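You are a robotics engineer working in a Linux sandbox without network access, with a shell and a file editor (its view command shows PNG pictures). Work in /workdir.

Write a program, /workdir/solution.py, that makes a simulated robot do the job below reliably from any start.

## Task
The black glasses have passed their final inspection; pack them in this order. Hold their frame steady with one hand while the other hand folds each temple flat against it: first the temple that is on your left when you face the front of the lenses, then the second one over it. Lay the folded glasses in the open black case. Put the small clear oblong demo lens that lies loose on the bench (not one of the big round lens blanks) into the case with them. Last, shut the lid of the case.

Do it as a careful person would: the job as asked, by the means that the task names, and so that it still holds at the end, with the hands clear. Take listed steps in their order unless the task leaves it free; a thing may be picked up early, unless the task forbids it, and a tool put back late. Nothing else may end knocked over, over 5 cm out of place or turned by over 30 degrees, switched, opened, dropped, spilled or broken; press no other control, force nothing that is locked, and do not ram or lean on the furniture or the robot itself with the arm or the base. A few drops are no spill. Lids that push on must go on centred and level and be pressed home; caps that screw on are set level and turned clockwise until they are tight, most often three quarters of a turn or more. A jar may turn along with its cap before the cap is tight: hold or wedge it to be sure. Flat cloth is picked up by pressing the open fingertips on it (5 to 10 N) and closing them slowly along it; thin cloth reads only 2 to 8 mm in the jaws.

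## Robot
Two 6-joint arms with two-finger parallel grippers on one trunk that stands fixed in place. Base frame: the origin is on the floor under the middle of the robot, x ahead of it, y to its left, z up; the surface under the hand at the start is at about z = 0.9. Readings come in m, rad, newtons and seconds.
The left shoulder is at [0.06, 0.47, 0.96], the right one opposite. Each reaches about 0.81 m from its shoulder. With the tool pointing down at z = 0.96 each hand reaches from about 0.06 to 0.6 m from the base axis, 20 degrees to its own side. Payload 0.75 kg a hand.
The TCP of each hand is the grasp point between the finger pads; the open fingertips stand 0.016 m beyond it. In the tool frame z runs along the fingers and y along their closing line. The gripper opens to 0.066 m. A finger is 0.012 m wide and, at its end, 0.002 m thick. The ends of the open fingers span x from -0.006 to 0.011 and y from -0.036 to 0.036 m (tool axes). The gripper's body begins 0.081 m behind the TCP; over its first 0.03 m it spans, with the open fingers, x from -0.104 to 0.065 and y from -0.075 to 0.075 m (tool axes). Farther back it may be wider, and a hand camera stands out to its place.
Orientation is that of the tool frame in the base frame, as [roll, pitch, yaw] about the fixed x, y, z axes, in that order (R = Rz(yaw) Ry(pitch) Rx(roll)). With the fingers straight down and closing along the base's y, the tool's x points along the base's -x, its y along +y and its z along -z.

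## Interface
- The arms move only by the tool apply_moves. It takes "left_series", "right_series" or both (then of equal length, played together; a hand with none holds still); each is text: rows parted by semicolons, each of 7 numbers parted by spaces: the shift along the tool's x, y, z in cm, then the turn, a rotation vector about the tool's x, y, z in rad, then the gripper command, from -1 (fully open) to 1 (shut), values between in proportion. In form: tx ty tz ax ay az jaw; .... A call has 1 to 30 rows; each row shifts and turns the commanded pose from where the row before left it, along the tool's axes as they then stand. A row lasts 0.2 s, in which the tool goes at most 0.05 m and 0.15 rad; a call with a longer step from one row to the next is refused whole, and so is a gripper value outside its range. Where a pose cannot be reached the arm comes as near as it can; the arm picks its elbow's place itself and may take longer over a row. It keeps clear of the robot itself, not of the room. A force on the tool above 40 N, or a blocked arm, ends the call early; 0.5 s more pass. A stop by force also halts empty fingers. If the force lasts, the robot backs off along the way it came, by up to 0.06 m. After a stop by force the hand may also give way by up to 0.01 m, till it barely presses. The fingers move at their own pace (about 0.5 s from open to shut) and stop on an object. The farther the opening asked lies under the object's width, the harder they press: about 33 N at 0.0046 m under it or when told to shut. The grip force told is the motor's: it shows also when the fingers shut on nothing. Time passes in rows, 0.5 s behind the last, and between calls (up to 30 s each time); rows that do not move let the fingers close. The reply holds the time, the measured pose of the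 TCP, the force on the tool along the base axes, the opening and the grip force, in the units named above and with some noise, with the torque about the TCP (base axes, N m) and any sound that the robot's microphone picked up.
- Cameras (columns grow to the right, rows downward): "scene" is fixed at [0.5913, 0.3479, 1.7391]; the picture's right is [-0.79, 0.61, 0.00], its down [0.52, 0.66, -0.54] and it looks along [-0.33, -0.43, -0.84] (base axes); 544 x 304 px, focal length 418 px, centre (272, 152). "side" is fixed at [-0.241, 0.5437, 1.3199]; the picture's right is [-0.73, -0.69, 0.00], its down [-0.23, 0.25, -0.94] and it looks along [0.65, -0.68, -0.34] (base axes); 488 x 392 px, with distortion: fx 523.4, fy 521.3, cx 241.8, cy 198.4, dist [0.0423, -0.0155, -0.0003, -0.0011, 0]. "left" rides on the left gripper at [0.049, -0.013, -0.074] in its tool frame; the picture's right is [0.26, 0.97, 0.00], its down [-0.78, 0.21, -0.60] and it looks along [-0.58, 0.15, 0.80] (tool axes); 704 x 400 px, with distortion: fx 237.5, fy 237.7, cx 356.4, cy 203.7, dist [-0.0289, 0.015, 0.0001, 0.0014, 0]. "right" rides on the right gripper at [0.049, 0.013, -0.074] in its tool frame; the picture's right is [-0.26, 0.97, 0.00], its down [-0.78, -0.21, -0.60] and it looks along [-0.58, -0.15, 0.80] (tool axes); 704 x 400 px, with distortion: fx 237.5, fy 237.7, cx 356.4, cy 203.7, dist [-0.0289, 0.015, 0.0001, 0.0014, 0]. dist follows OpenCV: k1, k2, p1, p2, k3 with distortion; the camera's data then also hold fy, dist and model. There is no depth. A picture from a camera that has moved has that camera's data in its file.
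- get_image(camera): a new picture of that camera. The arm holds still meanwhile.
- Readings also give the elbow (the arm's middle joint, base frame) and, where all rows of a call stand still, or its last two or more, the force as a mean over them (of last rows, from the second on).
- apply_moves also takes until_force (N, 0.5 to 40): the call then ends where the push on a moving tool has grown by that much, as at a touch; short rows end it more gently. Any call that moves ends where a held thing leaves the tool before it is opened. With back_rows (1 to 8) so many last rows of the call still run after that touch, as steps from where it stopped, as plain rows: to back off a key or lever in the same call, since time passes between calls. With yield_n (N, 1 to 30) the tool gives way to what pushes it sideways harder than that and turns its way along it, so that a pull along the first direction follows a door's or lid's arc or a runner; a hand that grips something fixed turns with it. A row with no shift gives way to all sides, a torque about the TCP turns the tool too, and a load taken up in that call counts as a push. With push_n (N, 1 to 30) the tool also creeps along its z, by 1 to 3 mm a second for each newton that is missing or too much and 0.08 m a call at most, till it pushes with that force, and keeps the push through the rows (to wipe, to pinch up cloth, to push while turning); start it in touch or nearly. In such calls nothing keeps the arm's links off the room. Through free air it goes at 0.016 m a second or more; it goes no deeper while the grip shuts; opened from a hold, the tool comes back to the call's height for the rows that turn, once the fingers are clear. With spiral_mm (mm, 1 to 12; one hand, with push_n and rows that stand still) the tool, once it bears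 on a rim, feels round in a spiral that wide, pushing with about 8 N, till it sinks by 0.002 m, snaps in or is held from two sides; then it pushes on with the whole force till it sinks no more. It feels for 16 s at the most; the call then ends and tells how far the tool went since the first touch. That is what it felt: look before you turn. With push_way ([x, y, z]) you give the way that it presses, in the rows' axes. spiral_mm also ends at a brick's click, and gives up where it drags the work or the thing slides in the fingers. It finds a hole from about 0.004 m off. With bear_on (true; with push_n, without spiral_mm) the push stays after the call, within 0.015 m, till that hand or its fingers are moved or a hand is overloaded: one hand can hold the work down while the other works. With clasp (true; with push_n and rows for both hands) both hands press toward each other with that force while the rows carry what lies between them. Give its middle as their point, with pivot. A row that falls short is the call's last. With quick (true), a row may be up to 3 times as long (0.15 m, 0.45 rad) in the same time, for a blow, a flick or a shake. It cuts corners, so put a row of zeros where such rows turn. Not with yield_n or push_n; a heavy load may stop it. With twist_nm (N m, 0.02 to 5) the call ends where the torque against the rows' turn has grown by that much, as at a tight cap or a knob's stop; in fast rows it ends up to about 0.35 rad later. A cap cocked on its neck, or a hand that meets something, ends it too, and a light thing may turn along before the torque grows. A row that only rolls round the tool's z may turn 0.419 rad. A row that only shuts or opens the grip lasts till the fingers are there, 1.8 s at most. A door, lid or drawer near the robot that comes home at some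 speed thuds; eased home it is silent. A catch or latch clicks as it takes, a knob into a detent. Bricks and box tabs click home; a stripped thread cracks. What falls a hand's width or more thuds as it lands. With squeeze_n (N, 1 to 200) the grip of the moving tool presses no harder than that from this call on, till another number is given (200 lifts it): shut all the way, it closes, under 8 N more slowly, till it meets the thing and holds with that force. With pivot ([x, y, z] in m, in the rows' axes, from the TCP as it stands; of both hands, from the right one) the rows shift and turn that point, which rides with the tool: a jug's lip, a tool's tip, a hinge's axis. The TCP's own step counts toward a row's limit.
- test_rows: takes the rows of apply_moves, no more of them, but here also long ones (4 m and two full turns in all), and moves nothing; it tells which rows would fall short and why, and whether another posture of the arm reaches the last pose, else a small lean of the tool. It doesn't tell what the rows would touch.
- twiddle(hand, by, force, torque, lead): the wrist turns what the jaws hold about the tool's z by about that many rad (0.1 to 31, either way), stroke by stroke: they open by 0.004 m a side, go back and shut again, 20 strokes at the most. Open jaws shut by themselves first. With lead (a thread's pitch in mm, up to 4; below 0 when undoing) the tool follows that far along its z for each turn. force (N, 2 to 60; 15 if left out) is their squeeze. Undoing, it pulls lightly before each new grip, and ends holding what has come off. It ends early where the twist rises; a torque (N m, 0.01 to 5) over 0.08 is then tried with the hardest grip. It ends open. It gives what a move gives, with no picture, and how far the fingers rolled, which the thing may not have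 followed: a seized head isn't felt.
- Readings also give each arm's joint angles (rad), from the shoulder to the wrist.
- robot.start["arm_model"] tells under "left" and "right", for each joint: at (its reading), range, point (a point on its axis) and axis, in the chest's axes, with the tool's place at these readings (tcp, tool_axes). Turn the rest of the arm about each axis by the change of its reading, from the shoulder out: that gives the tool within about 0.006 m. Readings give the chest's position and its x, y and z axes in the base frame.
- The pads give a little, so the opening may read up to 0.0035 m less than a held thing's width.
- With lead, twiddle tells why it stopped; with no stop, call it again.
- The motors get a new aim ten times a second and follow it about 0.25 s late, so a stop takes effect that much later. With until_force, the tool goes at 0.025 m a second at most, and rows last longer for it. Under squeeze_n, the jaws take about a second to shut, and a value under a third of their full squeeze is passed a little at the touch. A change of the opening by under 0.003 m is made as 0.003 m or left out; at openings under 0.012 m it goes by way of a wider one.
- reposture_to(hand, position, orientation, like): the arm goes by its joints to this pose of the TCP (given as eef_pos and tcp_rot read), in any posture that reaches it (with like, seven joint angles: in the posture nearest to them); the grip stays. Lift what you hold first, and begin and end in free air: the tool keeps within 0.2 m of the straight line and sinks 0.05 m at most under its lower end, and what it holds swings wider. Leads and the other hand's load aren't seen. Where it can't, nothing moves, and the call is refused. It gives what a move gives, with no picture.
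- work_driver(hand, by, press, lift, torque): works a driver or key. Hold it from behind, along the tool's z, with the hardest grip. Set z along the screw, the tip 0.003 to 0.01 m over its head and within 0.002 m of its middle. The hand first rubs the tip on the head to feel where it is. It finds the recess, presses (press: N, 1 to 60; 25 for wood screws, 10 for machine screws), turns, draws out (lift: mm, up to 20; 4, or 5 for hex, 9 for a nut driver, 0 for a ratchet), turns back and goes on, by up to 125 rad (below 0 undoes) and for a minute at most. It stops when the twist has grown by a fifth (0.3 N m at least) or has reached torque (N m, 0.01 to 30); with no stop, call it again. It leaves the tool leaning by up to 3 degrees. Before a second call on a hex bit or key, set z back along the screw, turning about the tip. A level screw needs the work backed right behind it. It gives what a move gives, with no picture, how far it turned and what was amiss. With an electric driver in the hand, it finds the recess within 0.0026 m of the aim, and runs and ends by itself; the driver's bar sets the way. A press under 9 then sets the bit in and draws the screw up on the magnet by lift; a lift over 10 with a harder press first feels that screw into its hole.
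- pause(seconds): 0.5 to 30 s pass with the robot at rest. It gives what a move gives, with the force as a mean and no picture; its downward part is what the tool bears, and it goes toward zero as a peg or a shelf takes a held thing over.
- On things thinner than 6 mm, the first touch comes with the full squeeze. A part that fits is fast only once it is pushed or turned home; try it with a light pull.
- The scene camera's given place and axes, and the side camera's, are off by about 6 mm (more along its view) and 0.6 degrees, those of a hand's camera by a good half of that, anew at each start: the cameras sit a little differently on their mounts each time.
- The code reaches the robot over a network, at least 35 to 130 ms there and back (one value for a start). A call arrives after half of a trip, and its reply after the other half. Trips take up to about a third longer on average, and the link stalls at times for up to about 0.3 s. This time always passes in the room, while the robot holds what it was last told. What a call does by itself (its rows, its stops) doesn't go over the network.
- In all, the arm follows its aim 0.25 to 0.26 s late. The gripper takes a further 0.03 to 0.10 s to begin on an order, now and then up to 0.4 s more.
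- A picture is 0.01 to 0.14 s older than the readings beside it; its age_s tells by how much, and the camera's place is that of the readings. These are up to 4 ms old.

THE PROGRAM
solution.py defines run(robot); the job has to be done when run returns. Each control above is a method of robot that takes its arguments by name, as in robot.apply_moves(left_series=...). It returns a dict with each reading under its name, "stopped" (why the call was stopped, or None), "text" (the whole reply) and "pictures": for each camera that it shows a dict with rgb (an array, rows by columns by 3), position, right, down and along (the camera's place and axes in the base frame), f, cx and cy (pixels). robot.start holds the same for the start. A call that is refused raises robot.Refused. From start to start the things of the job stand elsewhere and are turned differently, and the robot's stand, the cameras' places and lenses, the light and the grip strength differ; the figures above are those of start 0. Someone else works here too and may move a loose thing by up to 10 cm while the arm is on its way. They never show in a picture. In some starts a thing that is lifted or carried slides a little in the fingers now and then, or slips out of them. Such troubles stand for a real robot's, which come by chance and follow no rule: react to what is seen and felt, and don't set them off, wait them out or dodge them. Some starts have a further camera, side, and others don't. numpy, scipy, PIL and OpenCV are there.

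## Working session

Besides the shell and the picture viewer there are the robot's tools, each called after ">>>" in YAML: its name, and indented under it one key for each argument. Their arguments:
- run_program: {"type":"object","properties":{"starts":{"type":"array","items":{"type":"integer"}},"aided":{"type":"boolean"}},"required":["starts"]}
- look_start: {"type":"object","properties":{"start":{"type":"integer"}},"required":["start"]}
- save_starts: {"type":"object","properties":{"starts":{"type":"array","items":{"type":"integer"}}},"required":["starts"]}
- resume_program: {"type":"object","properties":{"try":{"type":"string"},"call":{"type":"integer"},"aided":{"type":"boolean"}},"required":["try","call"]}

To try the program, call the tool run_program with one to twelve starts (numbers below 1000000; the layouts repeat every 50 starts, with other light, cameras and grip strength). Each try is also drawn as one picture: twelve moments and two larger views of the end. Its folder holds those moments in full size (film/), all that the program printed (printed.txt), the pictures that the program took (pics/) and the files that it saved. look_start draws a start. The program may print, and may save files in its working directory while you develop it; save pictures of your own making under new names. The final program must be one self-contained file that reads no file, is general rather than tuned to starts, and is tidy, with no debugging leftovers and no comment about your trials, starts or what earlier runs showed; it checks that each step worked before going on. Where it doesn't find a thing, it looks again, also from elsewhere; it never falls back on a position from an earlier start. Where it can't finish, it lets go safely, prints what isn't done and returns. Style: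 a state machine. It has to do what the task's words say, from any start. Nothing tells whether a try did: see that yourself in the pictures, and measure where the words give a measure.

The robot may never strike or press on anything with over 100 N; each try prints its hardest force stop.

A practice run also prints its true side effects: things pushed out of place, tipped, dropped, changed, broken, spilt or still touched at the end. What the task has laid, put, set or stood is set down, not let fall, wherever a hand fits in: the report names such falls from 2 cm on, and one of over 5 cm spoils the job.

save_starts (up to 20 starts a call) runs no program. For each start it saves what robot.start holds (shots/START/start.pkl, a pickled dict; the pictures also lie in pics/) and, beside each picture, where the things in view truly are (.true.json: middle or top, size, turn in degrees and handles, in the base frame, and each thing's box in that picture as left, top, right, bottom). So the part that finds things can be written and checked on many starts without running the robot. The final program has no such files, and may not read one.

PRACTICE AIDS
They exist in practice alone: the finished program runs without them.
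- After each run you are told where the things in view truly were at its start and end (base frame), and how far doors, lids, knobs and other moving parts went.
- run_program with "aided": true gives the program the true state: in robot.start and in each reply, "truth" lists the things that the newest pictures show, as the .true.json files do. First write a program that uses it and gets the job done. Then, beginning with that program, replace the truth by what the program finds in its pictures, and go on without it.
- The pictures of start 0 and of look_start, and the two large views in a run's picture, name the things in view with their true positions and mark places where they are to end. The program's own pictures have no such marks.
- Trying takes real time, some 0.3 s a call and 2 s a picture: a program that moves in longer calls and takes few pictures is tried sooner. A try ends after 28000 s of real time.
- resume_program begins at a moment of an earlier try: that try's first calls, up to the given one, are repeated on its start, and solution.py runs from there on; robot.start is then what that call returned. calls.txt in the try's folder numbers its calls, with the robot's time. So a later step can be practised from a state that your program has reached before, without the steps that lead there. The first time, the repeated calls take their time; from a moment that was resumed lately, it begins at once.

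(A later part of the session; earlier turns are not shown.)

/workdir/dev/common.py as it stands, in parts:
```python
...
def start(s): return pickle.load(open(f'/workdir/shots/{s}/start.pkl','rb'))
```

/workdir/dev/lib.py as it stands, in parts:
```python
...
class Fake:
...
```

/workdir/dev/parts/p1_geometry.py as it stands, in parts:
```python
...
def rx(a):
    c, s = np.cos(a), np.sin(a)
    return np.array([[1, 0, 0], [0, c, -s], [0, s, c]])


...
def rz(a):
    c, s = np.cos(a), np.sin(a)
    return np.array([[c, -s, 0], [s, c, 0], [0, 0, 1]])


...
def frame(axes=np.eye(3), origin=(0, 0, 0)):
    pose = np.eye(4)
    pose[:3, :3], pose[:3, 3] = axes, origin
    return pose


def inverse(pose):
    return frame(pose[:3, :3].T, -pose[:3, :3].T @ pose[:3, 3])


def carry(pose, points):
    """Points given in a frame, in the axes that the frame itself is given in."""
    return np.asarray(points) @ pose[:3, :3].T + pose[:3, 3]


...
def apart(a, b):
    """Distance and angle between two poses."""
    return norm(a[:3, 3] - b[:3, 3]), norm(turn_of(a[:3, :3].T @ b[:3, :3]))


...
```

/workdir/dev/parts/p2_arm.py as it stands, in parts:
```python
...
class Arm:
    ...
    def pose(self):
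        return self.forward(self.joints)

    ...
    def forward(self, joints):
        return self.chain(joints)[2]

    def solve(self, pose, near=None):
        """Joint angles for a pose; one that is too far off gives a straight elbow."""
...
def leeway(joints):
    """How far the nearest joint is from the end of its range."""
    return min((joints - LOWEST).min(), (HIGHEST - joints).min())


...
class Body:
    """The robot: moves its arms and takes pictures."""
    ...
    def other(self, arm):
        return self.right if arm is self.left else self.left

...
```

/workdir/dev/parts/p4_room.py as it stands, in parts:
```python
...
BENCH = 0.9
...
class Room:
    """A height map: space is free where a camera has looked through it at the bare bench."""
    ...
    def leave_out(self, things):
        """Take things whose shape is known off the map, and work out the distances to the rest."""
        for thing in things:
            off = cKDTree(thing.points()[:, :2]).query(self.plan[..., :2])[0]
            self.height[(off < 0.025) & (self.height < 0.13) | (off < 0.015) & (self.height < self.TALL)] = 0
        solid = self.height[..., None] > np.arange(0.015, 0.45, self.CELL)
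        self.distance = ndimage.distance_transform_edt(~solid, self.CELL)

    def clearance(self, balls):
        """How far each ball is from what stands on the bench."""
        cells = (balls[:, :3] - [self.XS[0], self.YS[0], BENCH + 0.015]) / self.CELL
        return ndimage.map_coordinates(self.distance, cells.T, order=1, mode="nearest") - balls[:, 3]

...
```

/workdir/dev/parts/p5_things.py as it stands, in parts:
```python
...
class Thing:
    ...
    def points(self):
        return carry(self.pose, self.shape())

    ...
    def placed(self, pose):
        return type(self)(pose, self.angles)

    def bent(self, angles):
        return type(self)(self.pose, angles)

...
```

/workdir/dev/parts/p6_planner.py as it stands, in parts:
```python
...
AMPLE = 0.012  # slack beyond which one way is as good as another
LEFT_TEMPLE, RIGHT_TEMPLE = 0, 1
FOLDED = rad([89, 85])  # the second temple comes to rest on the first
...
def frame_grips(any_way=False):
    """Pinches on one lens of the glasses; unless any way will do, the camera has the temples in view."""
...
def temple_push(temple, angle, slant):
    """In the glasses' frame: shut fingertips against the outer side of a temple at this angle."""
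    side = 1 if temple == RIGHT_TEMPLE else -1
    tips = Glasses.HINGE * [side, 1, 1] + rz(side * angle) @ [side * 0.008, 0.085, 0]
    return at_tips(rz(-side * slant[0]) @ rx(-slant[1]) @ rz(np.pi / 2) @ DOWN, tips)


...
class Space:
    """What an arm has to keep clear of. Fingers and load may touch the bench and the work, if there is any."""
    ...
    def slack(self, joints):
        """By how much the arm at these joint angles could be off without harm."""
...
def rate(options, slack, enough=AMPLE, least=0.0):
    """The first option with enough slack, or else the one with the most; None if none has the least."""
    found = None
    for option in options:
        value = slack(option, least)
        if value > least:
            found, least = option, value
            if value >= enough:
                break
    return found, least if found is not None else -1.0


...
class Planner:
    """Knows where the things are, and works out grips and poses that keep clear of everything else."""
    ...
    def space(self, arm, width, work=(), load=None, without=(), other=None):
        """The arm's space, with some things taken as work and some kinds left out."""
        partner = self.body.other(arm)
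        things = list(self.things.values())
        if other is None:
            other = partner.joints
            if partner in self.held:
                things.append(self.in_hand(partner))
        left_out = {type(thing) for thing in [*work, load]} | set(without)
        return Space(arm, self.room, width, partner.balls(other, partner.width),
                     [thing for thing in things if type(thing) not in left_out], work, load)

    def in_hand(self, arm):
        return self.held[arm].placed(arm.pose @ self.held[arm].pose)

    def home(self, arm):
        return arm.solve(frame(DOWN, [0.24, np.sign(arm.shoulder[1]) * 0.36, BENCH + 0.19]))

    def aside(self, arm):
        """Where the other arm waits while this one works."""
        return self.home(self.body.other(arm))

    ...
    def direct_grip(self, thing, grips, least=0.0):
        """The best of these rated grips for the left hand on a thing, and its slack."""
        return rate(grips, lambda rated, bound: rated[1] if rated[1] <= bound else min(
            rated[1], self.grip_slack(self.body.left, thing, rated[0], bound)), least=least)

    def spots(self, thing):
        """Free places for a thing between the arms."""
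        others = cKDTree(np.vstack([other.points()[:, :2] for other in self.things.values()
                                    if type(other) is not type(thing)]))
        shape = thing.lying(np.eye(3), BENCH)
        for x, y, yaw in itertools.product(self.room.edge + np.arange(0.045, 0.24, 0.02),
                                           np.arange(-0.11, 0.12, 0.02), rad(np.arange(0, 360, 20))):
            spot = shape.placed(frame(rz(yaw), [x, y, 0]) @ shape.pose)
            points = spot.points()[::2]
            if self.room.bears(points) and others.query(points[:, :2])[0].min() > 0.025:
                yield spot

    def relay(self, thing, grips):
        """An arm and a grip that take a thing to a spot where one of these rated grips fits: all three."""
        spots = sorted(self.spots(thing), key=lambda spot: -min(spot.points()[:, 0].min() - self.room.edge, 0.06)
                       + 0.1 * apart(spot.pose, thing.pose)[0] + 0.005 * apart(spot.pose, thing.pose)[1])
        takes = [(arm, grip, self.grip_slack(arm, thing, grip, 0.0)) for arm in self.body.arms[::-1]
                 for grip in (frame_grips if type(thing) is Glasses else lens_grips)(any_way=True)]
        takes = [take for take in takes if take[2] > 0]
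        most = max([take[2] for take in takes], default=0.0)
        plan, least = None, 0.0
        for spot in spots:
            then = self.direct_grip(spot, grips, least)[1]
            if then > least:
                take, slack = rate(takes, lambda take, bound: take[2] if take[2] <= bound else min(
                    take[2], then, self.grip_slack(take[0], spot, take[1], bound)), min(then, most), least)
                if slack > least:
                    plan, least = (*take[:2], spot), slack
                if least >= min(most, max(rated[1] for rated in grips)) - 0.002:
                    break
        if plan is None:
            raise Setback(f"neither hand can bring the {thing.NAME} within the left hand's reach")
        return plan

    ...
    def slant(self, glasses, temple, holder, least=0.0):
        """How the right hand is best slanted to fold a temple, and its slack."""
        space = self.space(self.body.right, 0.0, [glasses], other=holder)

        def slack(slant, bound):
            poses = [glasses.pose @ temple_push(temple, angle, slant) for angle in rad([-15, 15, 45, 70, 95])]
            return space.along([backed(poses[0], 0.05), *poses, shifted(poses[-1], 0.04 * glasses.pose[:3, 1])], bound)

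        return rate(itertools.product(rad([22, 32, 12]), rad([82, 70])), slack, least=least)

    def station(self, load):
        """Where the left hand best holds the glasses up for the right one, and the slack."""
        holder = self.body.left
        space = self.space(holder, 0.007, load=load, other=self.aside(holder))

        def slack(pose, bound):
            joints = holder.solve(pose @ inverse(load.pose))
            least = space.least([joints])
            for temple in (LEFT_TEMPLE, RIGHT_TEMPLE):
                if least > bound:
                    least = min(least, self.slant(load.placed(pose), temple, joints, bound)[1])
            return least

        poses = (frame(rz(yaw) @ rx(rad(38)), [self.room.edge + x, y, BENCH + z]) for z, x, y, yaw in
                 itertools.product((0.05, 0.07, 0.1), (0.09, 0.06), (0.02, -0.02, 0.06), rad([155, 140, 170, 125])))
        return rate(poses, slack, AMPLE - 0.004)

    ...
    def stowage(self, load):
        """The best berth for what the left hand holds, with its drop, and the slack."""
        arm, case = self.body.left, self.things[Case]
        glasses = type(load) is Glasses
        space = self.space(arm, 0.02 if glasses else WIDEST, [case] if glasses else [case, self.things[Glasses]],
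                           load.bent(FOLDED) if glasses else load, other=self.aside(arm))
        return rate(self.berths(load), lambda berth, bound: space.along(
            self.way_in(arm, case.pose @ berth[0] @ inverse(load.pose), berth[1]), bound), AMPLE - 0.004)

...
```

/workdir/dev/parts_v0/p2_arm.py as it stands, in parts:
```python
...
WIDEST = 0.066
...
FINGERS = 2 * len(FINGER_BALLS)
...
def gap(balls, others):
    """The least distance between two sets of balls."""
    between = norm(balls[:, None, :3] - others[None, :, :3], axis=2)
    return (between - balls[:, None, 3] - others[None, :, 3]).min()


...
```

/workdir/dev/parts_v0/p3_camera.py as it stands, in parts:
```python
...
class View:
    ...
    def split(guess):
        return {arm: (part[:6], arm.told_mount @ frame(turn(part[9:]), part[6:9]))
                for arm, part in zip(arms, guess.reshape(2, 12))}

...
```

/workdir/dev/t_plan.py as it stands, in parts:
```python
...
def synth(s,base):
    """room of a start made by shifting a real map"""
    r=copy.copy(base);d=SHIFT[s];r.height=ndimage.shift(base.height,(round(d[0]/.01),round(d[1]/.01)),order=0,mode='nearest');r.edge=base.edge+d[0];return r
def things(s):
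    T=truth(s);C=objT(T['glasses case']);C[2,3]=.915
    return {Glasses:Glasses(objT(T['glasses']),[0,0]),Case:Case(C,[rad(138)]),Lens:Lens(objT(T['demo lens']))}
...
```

```bash
cd /workdir/dev; cat > t_dbg.py <<'E'
from t_plan import *
def terms(self,joints):
    balls = self.arm.balls(joints, self.width)
    load = np.column_stack([carry(self.arm.forward(joints), self.load), np.full(len(self.load), 0.003)])
    ends, rest = np.vstack([load, balls[:FINGERS]]), balls[FINGERS:]
    wary = rest if self.at_work else np.vstack([ends, rest])
    return dict(zip('reach bench room roomE other otherE all aside'.split(),np.round(1e3*np.array([0.15 * leeway(joints),(wary[:, 2] - wary[:, 3]).min() - BENCH,self.room.clearance(wary).min() - 0.012,self.room.clearance(ends).min() + 0.02,gap(wary, self.other) - 0.015,gap(ends, self.other[FINGERS:]) - 0.01,(self.all.query(rest[:, :3])[0] - rest[:, 3]).min() - 0.004,(self.aside.query(ends[:, :3])[0] - ends[:, 3]).min()])).astype(int).tolist()))
def setup(s):
    base=Room.__new__(Room);base.__dict__.update(pickle.load(open('room0.pkl','rb')));base.height[(base.height<.13)&(base.plan[...,0]<.48)]=0
    b=Body(Fake(start(s)));r=synth(s,base);P=Planner(b,r);P.things=things(s);r.leave_out(P.things.values())
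    for a in b.arms: a.read=P.home(a)
    return b,P
if __name__=='__main__':
  b,P=setup(0);L,R=b.arms;print(P.room.edge)
  g=next(frame_grips());load=P.things[Glasses].placed(inverse(g.pose));print(P.stowage(load)[1])
  S=frame(rz(rad(155))@rx(rad(40)),[.32,.03,.95]);q=L.solve(S@g.pose);print(terms(P.space(L,.007,load=load),q))
  L.width=.007;G=load.placed(S);sp=P.space(R,0,[G],other=q)
  for t in(0,1):
    for a in(-15,45,95): print(t,a,terms(sp,R.solve(S@temple_push(t,rad(a),rad([22,82])))))
E
python3 t_dbg.py
```

```text
0.26000000000000006
0.012
{'reach': 99, 'bench': 31, 'room': 93, 'roomE': 148, 'other': 208, 'otherE': 224, 'all': 41, 'aside': 36}
0 -15 {'reach': 98, 'bench': 94, 'room': 52, 'roomE': 134, 'other': 92, 'otherE': 96, 'all': 40, 'aside': 148}
0 45 {'reach': 70, 'bench': 85, 'room': 132, 'roomE': 191, 'other': 56, 'otherE': 79, 'all': -3, 'aside': 146}
0 95 {'reach': 52, 'bench': 43, 'room': 121, 'roomE': 187, 'other': 11, 'otherE': 60, 'all': -16, 'aside': 91}
1 -15 {'reach': 83, 'bench': 94, 'room': 320, 'roomE': 331, 'other': 139, 'otherE': 131, 'all': 40, 'aside': 181}
1 45 {'reach': 56, 'bench': 85, 'room': 243, 'roomE': 247, 'other': 78, 'otherE': 89, 'all': -3, 'aside': 151}
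1 95 {'reach': 39, 'bench': 43, 'room': 181, 'roomE': 197, 'other': 25, 'otherE': 62, 'all': -16, 'aside': 86}
```

```bash
cd /workdir/dev; python3 - <<'E'
p='parts/p6_planner.py';s=open(p).read()
s=s.replace('''        partner = self.body.other(arm)
        things = list(self.things.values())
        if other is None:
            other = partner.joints
            if partner in self.held:
                things.append(self.in_hand(partner))
        left_out = {type(thing) for thing in [*work, load]} | set(without)
        return Space(arm, self.room, width, partner.balls(other, partner.width),
                     [thing for thing in things if type(thing) not in left_out], work, load)
''','''        partner = self.body.other(arm)
        things = list(self.things.values())
        if other is None:
            other = partner.balls(partner.joints, partner.width)
            if partner in self.held:
                things.append(self.in_hand(partner))
        left_out = {type(thing) for thing in [*work, load]} | set(without)
        return Space(arm, self.room, width, other, [thing for thing in things if type(thing) not in left_out],
                     work, load)
''')
s=s.replace('''        """Where the other arm waits while this one works."""
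        return self.home(self.body.other(arm))''','''        """The other arm's balls as it waits for this one to do its work."""
        partner = self.body.other(arm)
        return partner.balls(self.home(partner), WIDEST)''')
s=s.replace('''        space = self.space(self.body.right, 0.0, [glasses], other=holder)
''','''        done = glasses.bent(FOLDED * [1, temple == RIGHT_TEMPLE])
        space = self.space(self.body.right, 0.0, [done], other=self.body.left.balls(holder, 0.007))
''')
s=s.replace('''        spots = sorted(self.spots(thing), key=lambda spot: -min(spot.points()[:, 0].min() - self.room.edge, 0.06)
                       + 0.1 * apart(spot.pose, thing.pose)[0] + 0.005 * apart(spot.pose, thing.pose)[1])
''','''        def bother(spot):
            stretch = max(norm(spot.pose[:3, 3] - arm.shoulder) for arm in self.body.arms)
            inside = min(spot.points()[:, 0].min() - self.room.edge, 0.05)
            return stretch - inside + 0.01 * apart(spot.pose, thing.pose)[1]

''').replace("        for spot in spots:\n","        for spot in sorted(self.spots(thing), key=bother):\n")
open(p,'w').write(s)
E
python3 t_plan.py
```

```text
0 [0. 0.] 10 grips 3.9s lean 0 sl 7 st 0.32 0.02 0.95 155 | 14 grips 0.1s relay r0 12 (0.35 -0.01 -160) 0.2s lean 0 sl 12 | lid 106 push 0
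1 [0.1  0.05] 8 grips 2.0s relay r24 12 (0.49 0.01 180) 0.2s lean 24 sl 11 st 0.45 0.02 0.97 125 | 14 grips 0.0s relay r20 12 (0.43 0.01 -160) 0.2s lean 10 sl 12 | lid 95 push 0
2 [0.   0.05] 10 grips 3.4s lean 24 sl 12 st 0.35 -0.02 0.95 125 | 14 grips 0.1s relay r0 12 (0.33 -0.01 100) 0.2s lean 0 sl 12 | lid 111 push 0
3 [ 0.   -0.05] 10 grips 4.3s lean 24 sl 7 st 0.32 0.02 0.95 170 | 14 grips 0.0s relay r0 12 (0.33 -0.01 -100) 0.2s lean 0 sl 12 | lid 101 push 0
4 [0.05 0.  ] 10 grips 2.7s relay r12 12 (0.44 0.01 -160) 0.2s lean 24 sl 12 st 0.40 -0.02 0.95 125 | 14 grips 0.0s relay r20 12 (0.38 -0.01 -20) 0.2s lean 10 sl 12 | lid 95 push 0
5 [ 0.   -0.05] 10 grips 2.8s relay r0 12 (0.37 -0.01 -160) 0.2s lean 24 sl 12 st 0.32 0.02 0.95 155 | 14 grips 0.0s relay r0 12 (0.33 -0.01 80) 0.2s lean 0 sl 12 | lid 95 push 0
6 [0.05 0.1 ] 8 grips 2.2s lean 0 sl 7 st 0.37 0.06 1.00 140 | 14 grips 0.0s relay r0 12 (0.38 -0.01 0) 0.2s lean 0 sl 12 | lid 95 push 0
7 [ 0.   -0.05] 10 grips 3.0s lean 24 sl 8 st 0.32 0.02 1.00 155 | 14 grips 0.0s relay r0 12 (0.35 -0.01 -160) 0.2s lean 0 sl 12 | lid 95 push 20
8 [0.   0.05] 10 grips 3.3s lean 0 sl 7 st 0.35 0.06 1.00 155 | 14 grips 0.0s relay r0 12 (0.33 -0.01 -80) 0.2s lean 0 sl 12 | lid 95 push 0
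9 [0.05 0.1 ] 8 grips 2.4s lean 12 sl 7 st 0.40 0.02 1.00 140 | 14 grips 0.1s relay r0 12 (0.38 -0.01 -80) 0.2s lean 10 sl 12 | lid 101 push 0
10 [ 0.   -0.05] 9 grips 2.2s !!neither hand can bri | 14 grips 0.0s relay r20 12 (0.31 -0.05 -100) 0.2s lean 30 sl 12 | lid 95 push 0
11 [0.1  0.05] 8 grips 2.2s relay r24 12 (0.49 -0.01 180) 0.4s lean 24 sl 11 st 0.45 0.02 0.95 125 | 14 grips 0.0s relay r30 12 (0.43 -0.01 -100) 0.2s lean 10 sl 12 | lid 95 push 0
12 [0. 0.] 10 grips 3.0s lean 0 sl 7 st 0.32 0.06 1.00 170 | 14 grips 0.0s relay r0 12 (0.35 -0.01 180) 0.2s lean 0 sl 12 | lid 95 push 0
13 [0.   0.05] 10 grips 3.7s lean 24 sl 8 st 0.32 -0.02 1.00 140 | 14 grips 0.0s relay r0 12 (0.35 -0.01 20) 0.2s lean 0 sl 12 | lid 95 push 20
14 [ 0.   -0.05] 10 grips 4.8s lean 24 sl 8 st 0.32 0.02 1.00 155 | 14 grips 0.1s relay r10 12 (0.33 0.01 80) 0.2s lean 0 sl 12 | lid 95 push 0
15 [0.05 0.  ] 10 grips 3.2s lean 24 sl 12 st 0.40 0.02 0.95 125 | 14 grips 0.0s relay r0 12 (0.38 -0.01 180) 0.2s lean 0 sl 12 | lid 95 push 30
16 [0.05 0.  ] 10 grips 3.1s lean 12 sl 7 st 0.37 0.06 0.95 170 | 14 grips 0.0s relay r0 12 (0.38 -0.01 80) 0.2s lean 10 sl 12 | lid 95 push 36
17 [ 0.   -0.05] 10 grips 4.1s relay r0 12 (0.39 -0.01 180) 0.2s lean 24 sl 12 st 0.35 -0.02 0.95 125 | 14 grips 0.1s relay r0 12 (0.33 -0.01 80) 0.2s lean 0 sl 12 | lid 95 push 0
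18 [0.1  0.05] 8 grips 2.1s lean 0 sl 7 st 0.45 0.06 0.97 155 | 14 grips 0.1s relay r10 12 (0.43 -0.01 -160) 0.2s lean 10 sl 12 | lid 111 push 0
19 [ 0.   -0.05] 10 grips 4.5s lean 12 sl 7 st 0.32 0.02 1.00 170 | 14 grips 0.0s relay r0 12 (0.33 0.01 -80) 0.2s lean 0 sl 12 | lid 95 push 20
20 [0.05 0.  ] 10 grips 2.4s lean 24 sl 7 st 0.40 0.02 0.97 155 | 14 grips 0.0s relay r0 12 (0.38 -0.01 -100) 0.2s lean 0 sl 12 | lid 95 push 20
21 [0.05 0.1 ] 8 grips 2.5s lean 0 sl 10 st 0.40 0.06 0.95 125 | 14 grips 0.0s relay r30 12 (0.38 -0.01 -160) 0.2s lean 10 sl 12 | lid 95 push 0
22 [ 0.   -0.05] 10 grips 3.0s lean 24 sl 8 st 0.32 0.02 1.00 155 | 14 grips 0.0s relay r20 12 (0.33 0.01 100) 0.2s lean 10 sl 12 | lid 95 push 0
23 [0.   0.05] 10 grips 3.2s lean 24 sl 7 st 0.32 0.02 1.00 155 | 14 grips 0.0s relay r10 12 (0.33 0.01 80) 0.2s lean 0 sl 12 | lid 95 push 20
24 [0.05 0.05] 9 grips 2.9s lean 24 sl 7 st 0.37 0.02 1.00 155 | 14 grips 0.0s relay r0 12 (0.38 -0.01 80) 0.2s lean 10 sl 12 | lid 95 push 0
25 [0. 0.] 10 grips 3.7s lean 0 sl 7 st 0.32 0.06 0.97 170 | 14 grips 0.0s relay r0 12 (0.33 -0.01 80) 0.2s lean 0 sl 12 | lid 95 push 0
26 [0.05 0.  ] 10 grips 2.2s relay r24 12 (0.46 -0.03 180) 0.3s lean 24 sl 0 st 0.37 0.02 0.95 125 | 14 grips 0.0s relay r0 12 (0.36 -0.01 -80) 0.2s lean 10 sl 12 | lid 95 push 22
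27 [0.1 0. ] 8 grips 2.3s relay r24 12 (0.49 -0.01 180) 0.3s lean 24 sl 10 st 0.45 0.02 0.95 125 | 14 grips 0.0s relay r10 12 (0.43 -0.01 -20) 0.2s lean 20 sl 12 | lid 95 push 0
28 [0.   0.05] 10 grips 3.6s lean 24 sl 8 st 0.32 -0.02 1.00 140 | 14 grips 0.0s relay r0 12 (0.33 -0.01 80) 0.2s lean 0 sl 12 | lid 95 push 0
29 [0.05 0.  ] 10 grips 3.3s lean 24 sl 7 st 0.37 0.06 0.97 170 | 14 grips 0.1s relay r10 12 (0.38 0.01 -100) 0.2s lean 0 sl 12 | lid 101 push 0
30 [ 0.   -0.05] 10 grips 3.6s lean 12 sl 7 st 0.32 0.06 1.00 155 | 14 grips 0.0s relay r0 12 (0.35 -0.01 -20) 0.2s lean 0 sl 12 | lid 95 push 0
31 [0.   0.05] 10 grips 3.7s lean 24 sl 8 st 0.32 -0.02 1.00 140 | 14 grips 0.0s relay r0 12 (0.33 -0.01 -80) 0.2s lean 0 sl 12 | lid 95 push 0
32 [0.05 0.  ] 9 grips 3.2s lean 24 sl 7 st 0.40 0.02 1.00 155 | 14 grips 0.0s relay r0 12 (0.38 -0.01 -80) 0.2s lean 20 sl 12 | lid 95 push 20
33 [ 0.05 -0.05] 10 grips 3.3s relay r0 12 (0.42 -0.05 180) 0.3s lean 24 sl 9 st 0.40 -0.02 0.95 125 | 14 grips 0.0s relay r0 12 (0.36 -0.01 -100) 0.2s lean 0 sl 12 | lid 95 push 20
34 [0.1  0.05] 8 grips 2.1s lean 0 sl 7 st 0.45 0.06 0.95 155 | 14 grips 0.0s relay r10 12 (0.43 0.01 -80) 0.2s lean 10 sl 12 | lid 95 push 0
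35 [0.05 0.05] 9 grips 2.7s lean 12 sl 7 st 0.37 0.06 0.97 155 | 14 grips 0.0s relay r0 12 (0.38 -0.01 180) 0.3s lean 0 sl 12 | lid 95 push 0
36 [0.1 0. ] 8 grips 2.3s relay r24 12 (0.49 -0.01 180) 0.4s lean 24 sl 11 st 0.45 0.02 0.95 125 | 14 grips 0.0s relay r10 12 (0.43 -0.01 160) 0.3s lean 20 sl 12 | lid 95 push 20
37 [0.   0.05] 10 grips 3.7s lean 12 sl 7 st 0.32 0.02 0.95 155 | 14 grips 0.0s relay r0 12 (0.35 -0.01 -160) 0.2s lean 0 sl 12 | lid 95 push 0
38 [0.1 0. ] 8 grips 2.0s relay r24 12 (0.49 0.01 180) 0.3s lean 24 sl 12 st 0.45 0.02 0.95 125 | 14 grips 0.0s relay r30 11 (0.43 0.01 -160) 0.2s lean 10 sl 12 | lid 95 push 36
39 [0.05 0.  ] 10 grips 3.4s relay r0 12 (0.38 0.03 -100) 0.2s lean 0 sl 10 st 0.40 0.06 0.95 125 | 14 grips 0.0s relay r0 12 (0.38 0.01 0) 0.3s lean 0 sl 12 | lid 95 push 0
```

```bash
cd /workdir/dev; python3 - <<'E'
p='parts/p6_planner.py';s=open(p).read()
s=s.replace('''    """The first option with enough slack, or else the one with the most; None if none has the least."""
    found = None
    for option in options:
        value = slack(option, least)
        if value > least:
            found, least = option, value
            if value >= enough:
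                break
    return found, least if found is not None else -1.0
''','''    """The first option with enough slack, or else the one with the most over the least; and its slack."""
    found = None, -1.0
    for option in options:
        value = slack(option, least)
        if value >= enough:
            return option, AMPLE
        if value > least:
            found, least = (option, value), value
    return found
''')
s=s.replace("rad([82, 70])), slack, least=least)","rad([82, 70])), slack, AMPLE / 3, least)")
s=s.replace("        return rate(poses, slack, AMPLE - 0.004)","        return rate(poses, slack, AMPLE * 2 / 3)")
s=s.replace("berth[1]), bound), AMPLE - 0.004)","berth[1]), bound), AMPLE * 2 / 3)")
s=s.replace("rated[0], bound)), least=least)","rated[0], bound)), AMPLE * 2 / 3, least)")
s=s.replace("np.arange(0.045, 0.24, 0.02),\n                                           np.arange(-0.11, 0.12, 0.02)","np.arange(0.04, 0.24, 0.02),\n                                           np.arange(-0.18, 0.11, 0.02)")
open(p,'w').write(s)
E
python3 t_plan.py | cut -d'|' -f1 | paste - - 
```

```text
0 [0. 0.] 10 grips 0.5s lean 0 sl 12 st 0.35 0.02 0.95 155 	1 [0.1  0.05] 8 grips 0.8s relay r12 12 (0.42 -0.00 -100) 0.2s lean 0 sl 12 st 0.45 0.06 0.95 155 
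2 [0.   0.05] 10 grips 0.8s lean 12 sl 12 st 0.35 0.02 0.95 125 	3 [ 0.   -0.05] 10 grips 0.4s lean 24 sl 12 st 0.35 0.06 0.95 155 
4 [0.05 0.  ] 10 grips 0.7s relay r0 12 (0.39 -0.04 -100) 0.2s lean 12 sl 12 st 0.37 0.06 0.97 155 	5 [ 0.   -0.05] 10 grips 0.6s relay r0 12 (0.34 -0.02 -120) 0.2s lean 0 sl 12 st 0.32 -0.02 0.95 140 
6 [0.05 0.1 ] 8 grips 1.0s lean 0 sl 12 st 0.37 0.02 0.95 140 	7 [ 0.   -0.05] 10 grips 0.7s lean 12 sl 12 st 0.32 -0.02 0.97 155 
8 [0.   0.05] 10 grips 0.9s lean 0 sl 12 st 0.35 0.02 0.95 140 	9 [0.05 0.1 ] 8 grips 0.9s lean 0 sl 12 st 0.40 0.06 0.95 140 
10 [ 0.   -0.05] 9 grips 1.4s !!neither hand can bri 	11 [0.1  0.05] 8 grips 0.5s relay r0 12 (0.42 -0.00 -100) 0.2s lean 0 sl 12 st 0.45 0.06 0.95 155 
12 [0. 0.] 10 grips 0.6s lean 0 sl 12 st 0.35 0.02 0.95 140 	13 [0.   0.05] 10 grips 1.0s lean 0 sl 12 st 0.32 0.02 0.95 155 
14 [ 0.   -0.05] 10 grips 0.4s lean 12 sl 12 st 0.35 0.02 0.95 155 	15 [0.05 0.  ] 10 grips 0.4s lean 24 sl 12 st 0.40 0.02 0.95 125 
16 [0.05 0.  ] 10 grips 0.4s lean 12 sl 12 st 0.40 0.06 0.95 155 	17 [ 0.   -0.05] 10 grips 0.4s relay r0 12 (0.38 -0.00 180) 0.2s lean 0 sl 12 st 0.35 -0.02 0.97 155 
18 [0.1  0.05] 8 grips 0.6s lean 0 sl 12 st 0.45 0.06 0.95 155 	19 [ 0.   -0.05] 10 grips 0.4s lean 12 sl 12 st 0.35 0.02 0.95 155 
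20 [0.05 0.  ] 10 grips 0.7s lean 24 sl 12 st 0.40 0.02 0.97 155 	21 [0.05 0.1 ] 8 grips 0.9s lean 0 sl 12 st 0.40 0.06 0.95 140 
22 [ 0.   -0.05] 10 grips 0.6s lean 0 sl 12 st 0.35 0.02 0.97 140 	23 [0.   0.05] 10 grips 1.0s lean 24 sl 12 st 0.32 0.02 1.00 155 
24 [0.05 0.05] 9 grips 0.7s lean 24 sl 12 st 0.37 0.02 1.00 155 	25 [0. 0.] 10 grips 0.6s lean 0 sl 12 st 0.35 0.02 0.95 140 
26 [0.05 0.  ] 10 grips 0.8s !!neither hand can bri 	27 [0.1 0. ] 8 grips 0.4s relay r0 12 (0.42 -0.00 -100) 0.2s lean 0 sl 12 st 0.45 0.06 0.95 155 
28 [0.   0.05] 10 grips 0.8s lean 0 sl 12 st 0.35 0.02 0.95 140 	29 [0.05 0.  ] 10 grips 0.4s lean 24 sl 12 st 0.37 0.06 0.95 170 
30 [ 0.   -0.05] 10 grips 0.5s lean 12 sl 12 st 0.32 0.02 0.95 140 	31 [0.   0.05] 10 grips 0.8s lean 0 sl 12 st 0.35 0.02 0.95 140 
32 [0.05 0.  ] 9 grips 0.3s lean 24 sl 12 st 0.37 -0.02 0.95 155 	33 [ 0.05 -0.05] 10 grips 0.4s relay r0 12 (0.43 -0.04 180) 0.2s lean 24 sl 12 st 0.40 -0.02 0.95 155 
34 [0.1  0.05] 8 grips 0.7s lean 0 sl 12 st 0.45 0.06 0.95 155 	35 [0.05 0.05] 9 grips 0.7s lean 12 sl 12 st 0.40 0.06 0.95 155 
36 [0.1 0. ] 8 grips 0.3s relay r0 12 (0.42 -0.00 -100) 0.2s lean 0 sl 12 st 0.45 0.06 0.95 155 	37 [0.   0.05] 10 grips 1.0s lean 0 sl 12 st 0.35 0.02 0.95 140 
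38 [0.1 0. ] 8 grips 0.4s relay r0 12 (0.42 -0.02 -100) 0.2s lean 24 sl 12 st 0.42 0.02 0.95 155 	39 [0.05 0.  ] 10 grips 0.4s relay r0 12 (0.37 -0.00 -100) 0.2s lean 0 sl 12 st 0.40 0.02 0.95 155 
```

```bash
cd /workdir/dev; ls; wc -l parts/*; cat mk.sh; cat parts/p1_geometry.py parts/p2_arm.py
```

```text
V0.pkl
V3.pkl
V8.pkl
apex.py
ba.py
cal.py
common.py
errfit.py
fit_case.py
fit_gl.py
fit_lens.py
fitg.py
gl0.npy
gl8.npy
gp.npy
grip.py
hull.py
kin.py
lagfit.py
lib.py
m.png
m2.png
mk.sh
ortho_case.py
parts
parts_v0
probe1.py
probe2.py
probe3.py
probe4.py
probe5.py
probe6.py
probe_common.py
room.py
room0.pkl
sheet.py
spy.py
station.py
station2.py
survey_design.py
t_dbg.py
t_fit.py
t_fold.py
t_lidreach.py
t_map.py
t_plan.py
t_search.py
vol.py
  118 parts/p1_geometry.py
  237 parts/p2_arm.py
  183 parts/p3_camera.py
   65 parts/p4_room.py
  243 parts/p5_things.py
  346 parts/p6_planner.py
 1192 total
#!/bin/bash
cd /workdir/dev; cat parts/p[1-5]* spy.py probe_common.py $1 > ../solution.py; python3 -m py_compile ../solution.py
"""Fold a pair of glasses, pack them and a demo lens into their case, and shut the lid.

The arms first survey the bench and calibrate themselves from those pictures. Each thing is
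found by fitting its shape to the hand cameras' pictures, and is fitted again from close by
before and after it is handled. The job itself is the state machine at the end of the file.
"""
import collections
import copy
import enum
import itertools

import cv2
import numpy as np
from numpy import radians as rad
from numpy.linalg import norm
from scipy import ndimage
from scipy.interpolate import CubicSpline
from scipy.spatial import cKDTree
from scipy.spatial.transform import Rotation


class Setback(Exception):
    """A step did not work out; the state machine decides how to go on."""


# ---------------------------------------------------------------- geometry

UP = np.array([0.0, 0.0, 1.0])
DOWN = np.diag([-1.0, 1.0, -1.0])  # tool axes with the fingers straight down


def rx(a):
    c, s = np.cos(a), np.sin(a)
    return np.array([[1, 0, 0], [0, c, -s], [0, s, c]])


def ry(a):
    c, s = np.cos(a), np.sin(a)
    return np.array([[c, 0, s], [0, 1, 0], [-s, 0, c]])


def rz(a):
    c, s = np.cos(a), np.sin(a)
    return np.array([[c, -s, 0], [s, c, 0], [0, 0, 1]])


def turn(vector):
    return cv2.Rodrigues(np.array(vector, float))[0]


def turn_of(axes):
    return Rotation.from_matrix(axes[:3, :3]).as_rotvec()


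def frame(axes=np.eye(3), origin=(0, 0, 0)):
    pose = np.eye(4)
    pose[:3, :3], pose[:3, 3] = axes, origin
    return pose


def inverse(pose):
    return frame(pose[:3, :3].T, -pose[:3, :3].T @ pose[:3, 3])


def carry(pose, points):
    """Points given in a frame, in the axes that the frame itself is given in."""
    return np.asarray(points) @ pose[:3, :3].T + pose[:3, 3]


def shifted(pose, by):
    return frame(pose[:3, :3], pose[:3, 3] + by)


def backed(pose, by):
    """A tool pose drawn back along the fingers."""
    return shifted(pose, -by * pose[:3, 2])


def about(axes, point):
    """The turn by these axes round a point."""
    return frame(axes, point - axes @ point)


def apart(a, b):
    """Distance and angle between two poses."""
    return norm(a[:3, 3] - b[:3, 3]), norm(turn_of(a[:3, :3].T @ b[:3, :3]))


def straight(a, b, step, angle=0.1):
    """Poses on the straight way from a (left out) to b."""
    distance, swing = apart(a, b)
    count = int(max(1, np.ceil(distance / step), np.ceil(swing / angle)))
    spin = turn_of(a[:3, :3].T @ b[:3, :3])
    return [frame(a[:3, :3] @ turn(spin * t), a[:3, 3] + (b[:3, 3] - a[:3, 3]) * t)
            for t in np.arange(1, count + 1) / count]


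def unit(vectors):
    return vectors / np.maximum(norm(vectors, axis=-1, keepdims=True), 1e-12)


def wrap(angle):
    return (angle + np.pi) % (2 * np.pi) - np.pi


def heading(pose):
    return np.arctan2(pose[1, 0], pose[0, 0])


def curve(knots, count, closed=False):
    """Evenly spaced points on a smooth curve through knots given in millimetres."""
    knots = np.array(knots + knots[:1] if closed else knots, float) / 1000
    spline = CubicSpline(np.linspace(0, 1, len(knots)), knots,
                         bc_type="periodic" if closed else "natural")
    dense = spline(np.linspace(0, 1, 400))
    run = np.r_[0, np.cumsum(norm(np.diff(dense, axis=0), axis=1))]
    at = np.linspace(0, run[-1], count, endpoint=not closed)
    return np.column_stack([np.interp(at, run, column) for column in dense.T])


# ---------------------------------------------------------------- the arms

UPPER_ARM, UPPER_BEND, FOREARM, HAND = np.hypot(0.3, 0.06), np.arctan2(0.06, 0.3), 0.3, 0.2
TIP = 0.0163  # the fingertips stand this far beyond the TCP
TIPS = np.array([0.003, 0, TIP])  # the point midway between them
WIDEST = 0.066
# Joint ranges used here: inside the hard limits, and away from a straight elbow or wrist.
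LOWEST = np.array([-2.9, -1.6, 0.48, -1.9, 0.33, -2.93])
HIGHEST = np.array([2.9, 1.15, 2.9, 1.9, 2.1, 2.93])
FINGER_BALLS = np.array([[0.002, 0.003, 0.009, 0.007], [0.001, 0.006, -0.002, 0.011],
                         [-0.001, 0.009, -0.017, 0.016], [-0.003, 0.012, -0.035, 0.022],
                         [-0.005, 0.015, -0.056, 0.030]])
BODY_BALLS = np.array(
    [[x, y, -0.091, 0.021] for x in (-0.019, 0.011) for y in np.linspace(-0.06, 0.06, 6)]
    + [[0.05, 0.013, -0.077, 0.014], [0.05, -0.013, -0.077, 0.014], [-0.045, 0, -0.108, 0.02],
       [-0.076, 0.008, -0.103, 0.029], [-0.076, -0.008, -0.103, 0.029]]
    + [[-0.005, 0, z, 0.035] for z in (-0.125, -0.15, -0.175, -0.2)])
FINGERS = 2 * len(FINGER_BALLS)


class Arm:
    """One arm: its kinematics, its calibration, and where it is and is aimed."""

    def __init__(self, side, start):
        self.side = side
        model = start["arm_model"][side]
        self.shoulder = np.add(start["chest position"], model["point"][1])
        self.signs = np.array([-1.0, 1, 1, -1, 1, -1]) if side == "left" else np.ones(6)
        self.zero = np.zeros(6)  # what the true joint angles have over the read ones
        self.read = np.delete(start[side + "_joint angles"], 2)
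        self.take_readings(start)
        self.aim_here()
        self.opening = WIDEST
        self.told_mount = inverse(self.forward(self.read)) @ camera_pose(start["pictures"][side])
        self.mount = self.told_mount

    def take_readings(self, reply):
        axes = Rotation.from_euler("xyz", reply[self.side + "_tcp_rot"]).as_matrix()
        self.read = self.solve(frame(axes, reply[self.side + "_eef_pos"]), self.read)
        self.width = reply[self.side + "_gripper_width"]

    def aim_here(self):
        """Note that the command now lies where the arm is."""
        self.aim = self.read.copy()
        self.bias = -self.sag(self.joints)
        self.sense = np.zeros(6)  # the way that each joint last moved

    @property
    def joints(self):
        return self.read + self.zero

    @property
    def pose(self):
        return self.forward(self.joints)

    def chain(self, joints):
        """The elbow's place, the wrist's place and the tool's pose."""
        q = joints * self.signs
        waist = rz(q[0])
        elbow = self.shoulder + (waist @ ry(q[1] + UPPER_BEND))[:, 2] * UPPER_ARM
        axes = waist @ ry(q[1] + q[2])
        wrist = elbow + axes[:, 2] * FOREARM
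        axes = axes @ rz(q[3]) @ ry(q[4]) @ rz(q[5])
        return elbow, wrist, frame(axes, wrist + axes[:, 2] * HAND)

    def forward(self, joints):
        return self.chain(joints)[2]

    def solve(self, pose, near=None):
        """Joint angles for a pose; one that is too far off gives a straight elbow."""
        x, y, z = pose[:3, 3] - pose[:3, 2] * HAND - self.shoulder
        out = np.hypot(x, y)
        span = np.hypot(out, z)
        cosine = (UPPER_ARM ** 2 + span ** 2 - FOREARM ** 2) / (2 * UPPER_ARM * span)
        waist = np.arctan2(y, x)
        upper = np.arctan2(out, z) - np.arccos(min(cosine, 1.0))
        fore = np.arctan2(out - UPPER_ARM * np.sin(upper), z - UPPER_ARM * np.cos(upper))
        w = (rz(waist) @ ry(fore)).T @ pose[:3, :3]
        q = self.signs * [waist, upper - UPPER_BEND, fore - upper + UPPER_BEND,
                          np.arctan2(w[1, 2], w[0, 2]), np.arccos(np.clip(w[2, 2], -1, 1)),
                          np.arctan2(w[2, 1], -w[2, 0])]
        return q if near is None else near + wrap(q - near)

    def in_reach(self, pose):
        """The pose, leant toward the shoulder about the fingertips as far as the reach asks."""
        tips = carry(pose, TIPS)
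        axis = unit(np.cross(tips - self.shoulder, UP))
        for angle in rad(np.arange(0, 40, 2)):
            leant = about(turn(axis * angle), tips) @ pose
            if self.solve(leant)[2] > LOWEST[2] + 0.06:
                return leant
        return pose

    def balls(self, joints, width):
        """Balls (x, y, z, radius) that cover the fingers, the hand and the forearm."""
        elbow, wrist, pose = self.chain(joints)
        finger = FINGER_BALLS + [0, width / 2, 0, 0]
        hand = np.vstack([finger, finger * [1, -1, 1, 1], BODY_BALLS])
        hand[:, :3] = carry(pose, hand[:, :3])
        forearm = [[*(wrist + (elbow - wrist) * t), 0.035] for t in (0.12, 0.25, 0.4, 0.6)]
        return np.vstack([hand, forearm])

    def sag(self, joints):
        """How far the aim has to lead each joint to bear the arm's weight."""
        return rad([0, 0.78 - 3.1 * self.stretch(joints), 0, 0, 0, 0])

    def friction(self, joints):
        """How far the aim has to lead each joint to keep it moving."""
        return rad([0.14, 0.42 + 1.57 * self.stretch(joints), 0.45, 0.26, 0.28, 0.32])

    @staticmethod
    def stretch(joints):
        return UPPER_ARM * np.sin(joints[1] + UPPER_BEND) + FOREARM * np.sin(joints[1] + joints[2])

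    def aims_for(self, path):
        """Aims that make the soft joints follow a path of true joint angles."""
        aims, last = [], self.joints
        for joints in path:
            moved = np.abs(joints - last) > 0.0015
            self.sense = np.where(moved, np.sign(joints - last), self.sense)
            last = np.where(moved, joints, last)
            aims.append(joints - self.zero + self.bias + self.sag(joints)
                        + self.sense * self.friction(joints))
        return aims

    def learn_lag(self, weight):
        lag = self.aim - self.read - self.sag(self.joints) - self.sense * self.friction(self.joints)
        self.bias += weight * (lag - self.bias)

    def row(self, aim):
        """The text of the row that takes the command on to this aim."""
        step = inverse(self.forward(self.aim)) @ self.forward(aim)
        self.aim = aim
        numbers = [*step[:3, 3] * 100, *turn_of(step), 1 - 2 * self.opening / WIDEST]
        return " ".join(f"{number:.5f}" for number in numbers)

    def swing(self, a, b, step=0.03, angle=0.11):
        """Joint angles from a (left out) to b, all joints moving evenly."""
        distance, swing = apart(self.forward(a), self.forward(b))
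        count = int(max(1, np.ceil(distance / step), np.ceil(swing / angle),
                        np.ceil(np.abs(b - a).max() / (1.4 * angle))))
        return [a + (b - a) * t for t in np.arange(1, count + 1) / count]


def leeway(joints):
    """How far the nearest joint is from the end of its range."""
    return min((joints - LOWEST).min(), (HIGHEST - joints).min())


def gap(balls, others):
    """The least distance between two sets of balls."""
    between = norm(balls[:, None, :3] - others[None, :, :3], axis=2)
    return (between - balls[:, None, 3] - others[None, :, 3]).min()


class Body:
    """The robot: moves its arms and takes pictures."""

    def __init__(self, robot):
        self.robot = robot
        self.left, self.right = Arm("left", robot.start), Arm("right", robot.start)
        self.arms = (self.left, self.right)

    def other(self, arm):
        return self.right if arm is self.left else self.left

    def send(self, aims, rest=0, **options):
        """Lead each arm's command through its list of aims, and then hold still for some rows."""
        steps = {arm: [] for arm in aims}
        for arm, targets in aims.items():
            for a, b in zip([arm.aim] + targets, targets):
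                steps[arm] += arm.swing(a, b, 0.046, 0.14)
        count = max(len(row) for row in steps.values()) + rest
        for first in range(0, count, 30):
            numbers = range(first, min(count, first + 30))
            series = {arm.side + "_series": ";".join(arm.row(row[min(k, len(row) - 1)]) for k in numbers)
                      for arm, row in steps.items()}
            reply = self.robot.apply_moves(**series, **options)
            for arm in self.arms:
                arm.take_readings(reply)
            if reply["stopped"] or any(np.abs(arm.aim - arm.read).max() > 0.12 for arm in aims):
                for arm in aims:
                    arm.aim_here()
                raise Setback(f"a move was cut short: {reply['stopped']}")

    def follow(self, paths, free=True, rest=1):
        """Move arms along paths of true joint angles; free tells that they end in free air."""
        self.send({arm: arm.aims_for(path) for arm, path in paths.items()}, rest)
        if free:
            for arm in paths:
                arm.learn_lag(0.6)

    def settle(self, arm, joints, within):
        """Work off what friction has left between the hand and where it should be."""
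        goal = arm.forward(joints)
        before = None
        for _ in range(5):
            distance, angle = apart(arm.pose, goal)
            if distance + 0.02 * angle < within:
                break
            error = joints - arm.joints
            off = np.abs(error) * [0.5, 0.5, 0.35, 0.2, 0.2, 0.03] > 0.3 * within
            back = off & (np.sign(error) != arm.sense)
            stuck = np.zeros(6) if before is None else np.abs(arm.read - before) < 0.2 * np.abs(error)
            slack = np.sign(error) * arm.friction(joints) * np.where(back, 1.7, 0.15 * stuck)
            arm.sense = np.where(off, np.sign(error), arm.sense)
            before = arm.read
            self.send({arm: [arm.aim + off * (error + slack)]}, rest=1)
        arm.learn_lag(0.6)

    def glide(self, arm, poses, step=0.02, within=None, free=True):
        """Take the tool through poses in straight lines."""
        way = []
        for a, b in zip([arm.pose] + poses, poses):
            way += straight(a, b, step, 5 * step)
        path = [arm.solve(pose) for pose in way]
        if min(leeway(joints) for joints in path) < -0.09:
            raise Setback(f"the {arm.side} arm cannot go that way")
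        self.follow({arm: path}, free)
        if within:
            self.settle(arm, path[-1], within)

    def jaws(self, arm, opening, squeeze=200):
        """Open or shut the fingers and wait till they stand."""
        arm.opening = min(opening, WIDEST)
        for _ in range(4):
            before = arm.width
            self.send({arm: [arm.aim]}, rest=1, squeeze_n=squeeze)
            if min(abs(arm.width - before), abs(arm.width - arm.opening)) < 0.001:
                break

    def look(self, arm):
        picture = self.robot.get_image(camera=arm.side)["pictures"][arm.side]
        arm.read = arm.solve(camera_pose(picture) @ inverse(arm.told_mount), arm.read)
        return View(picture, arm, self.other(arm))
```

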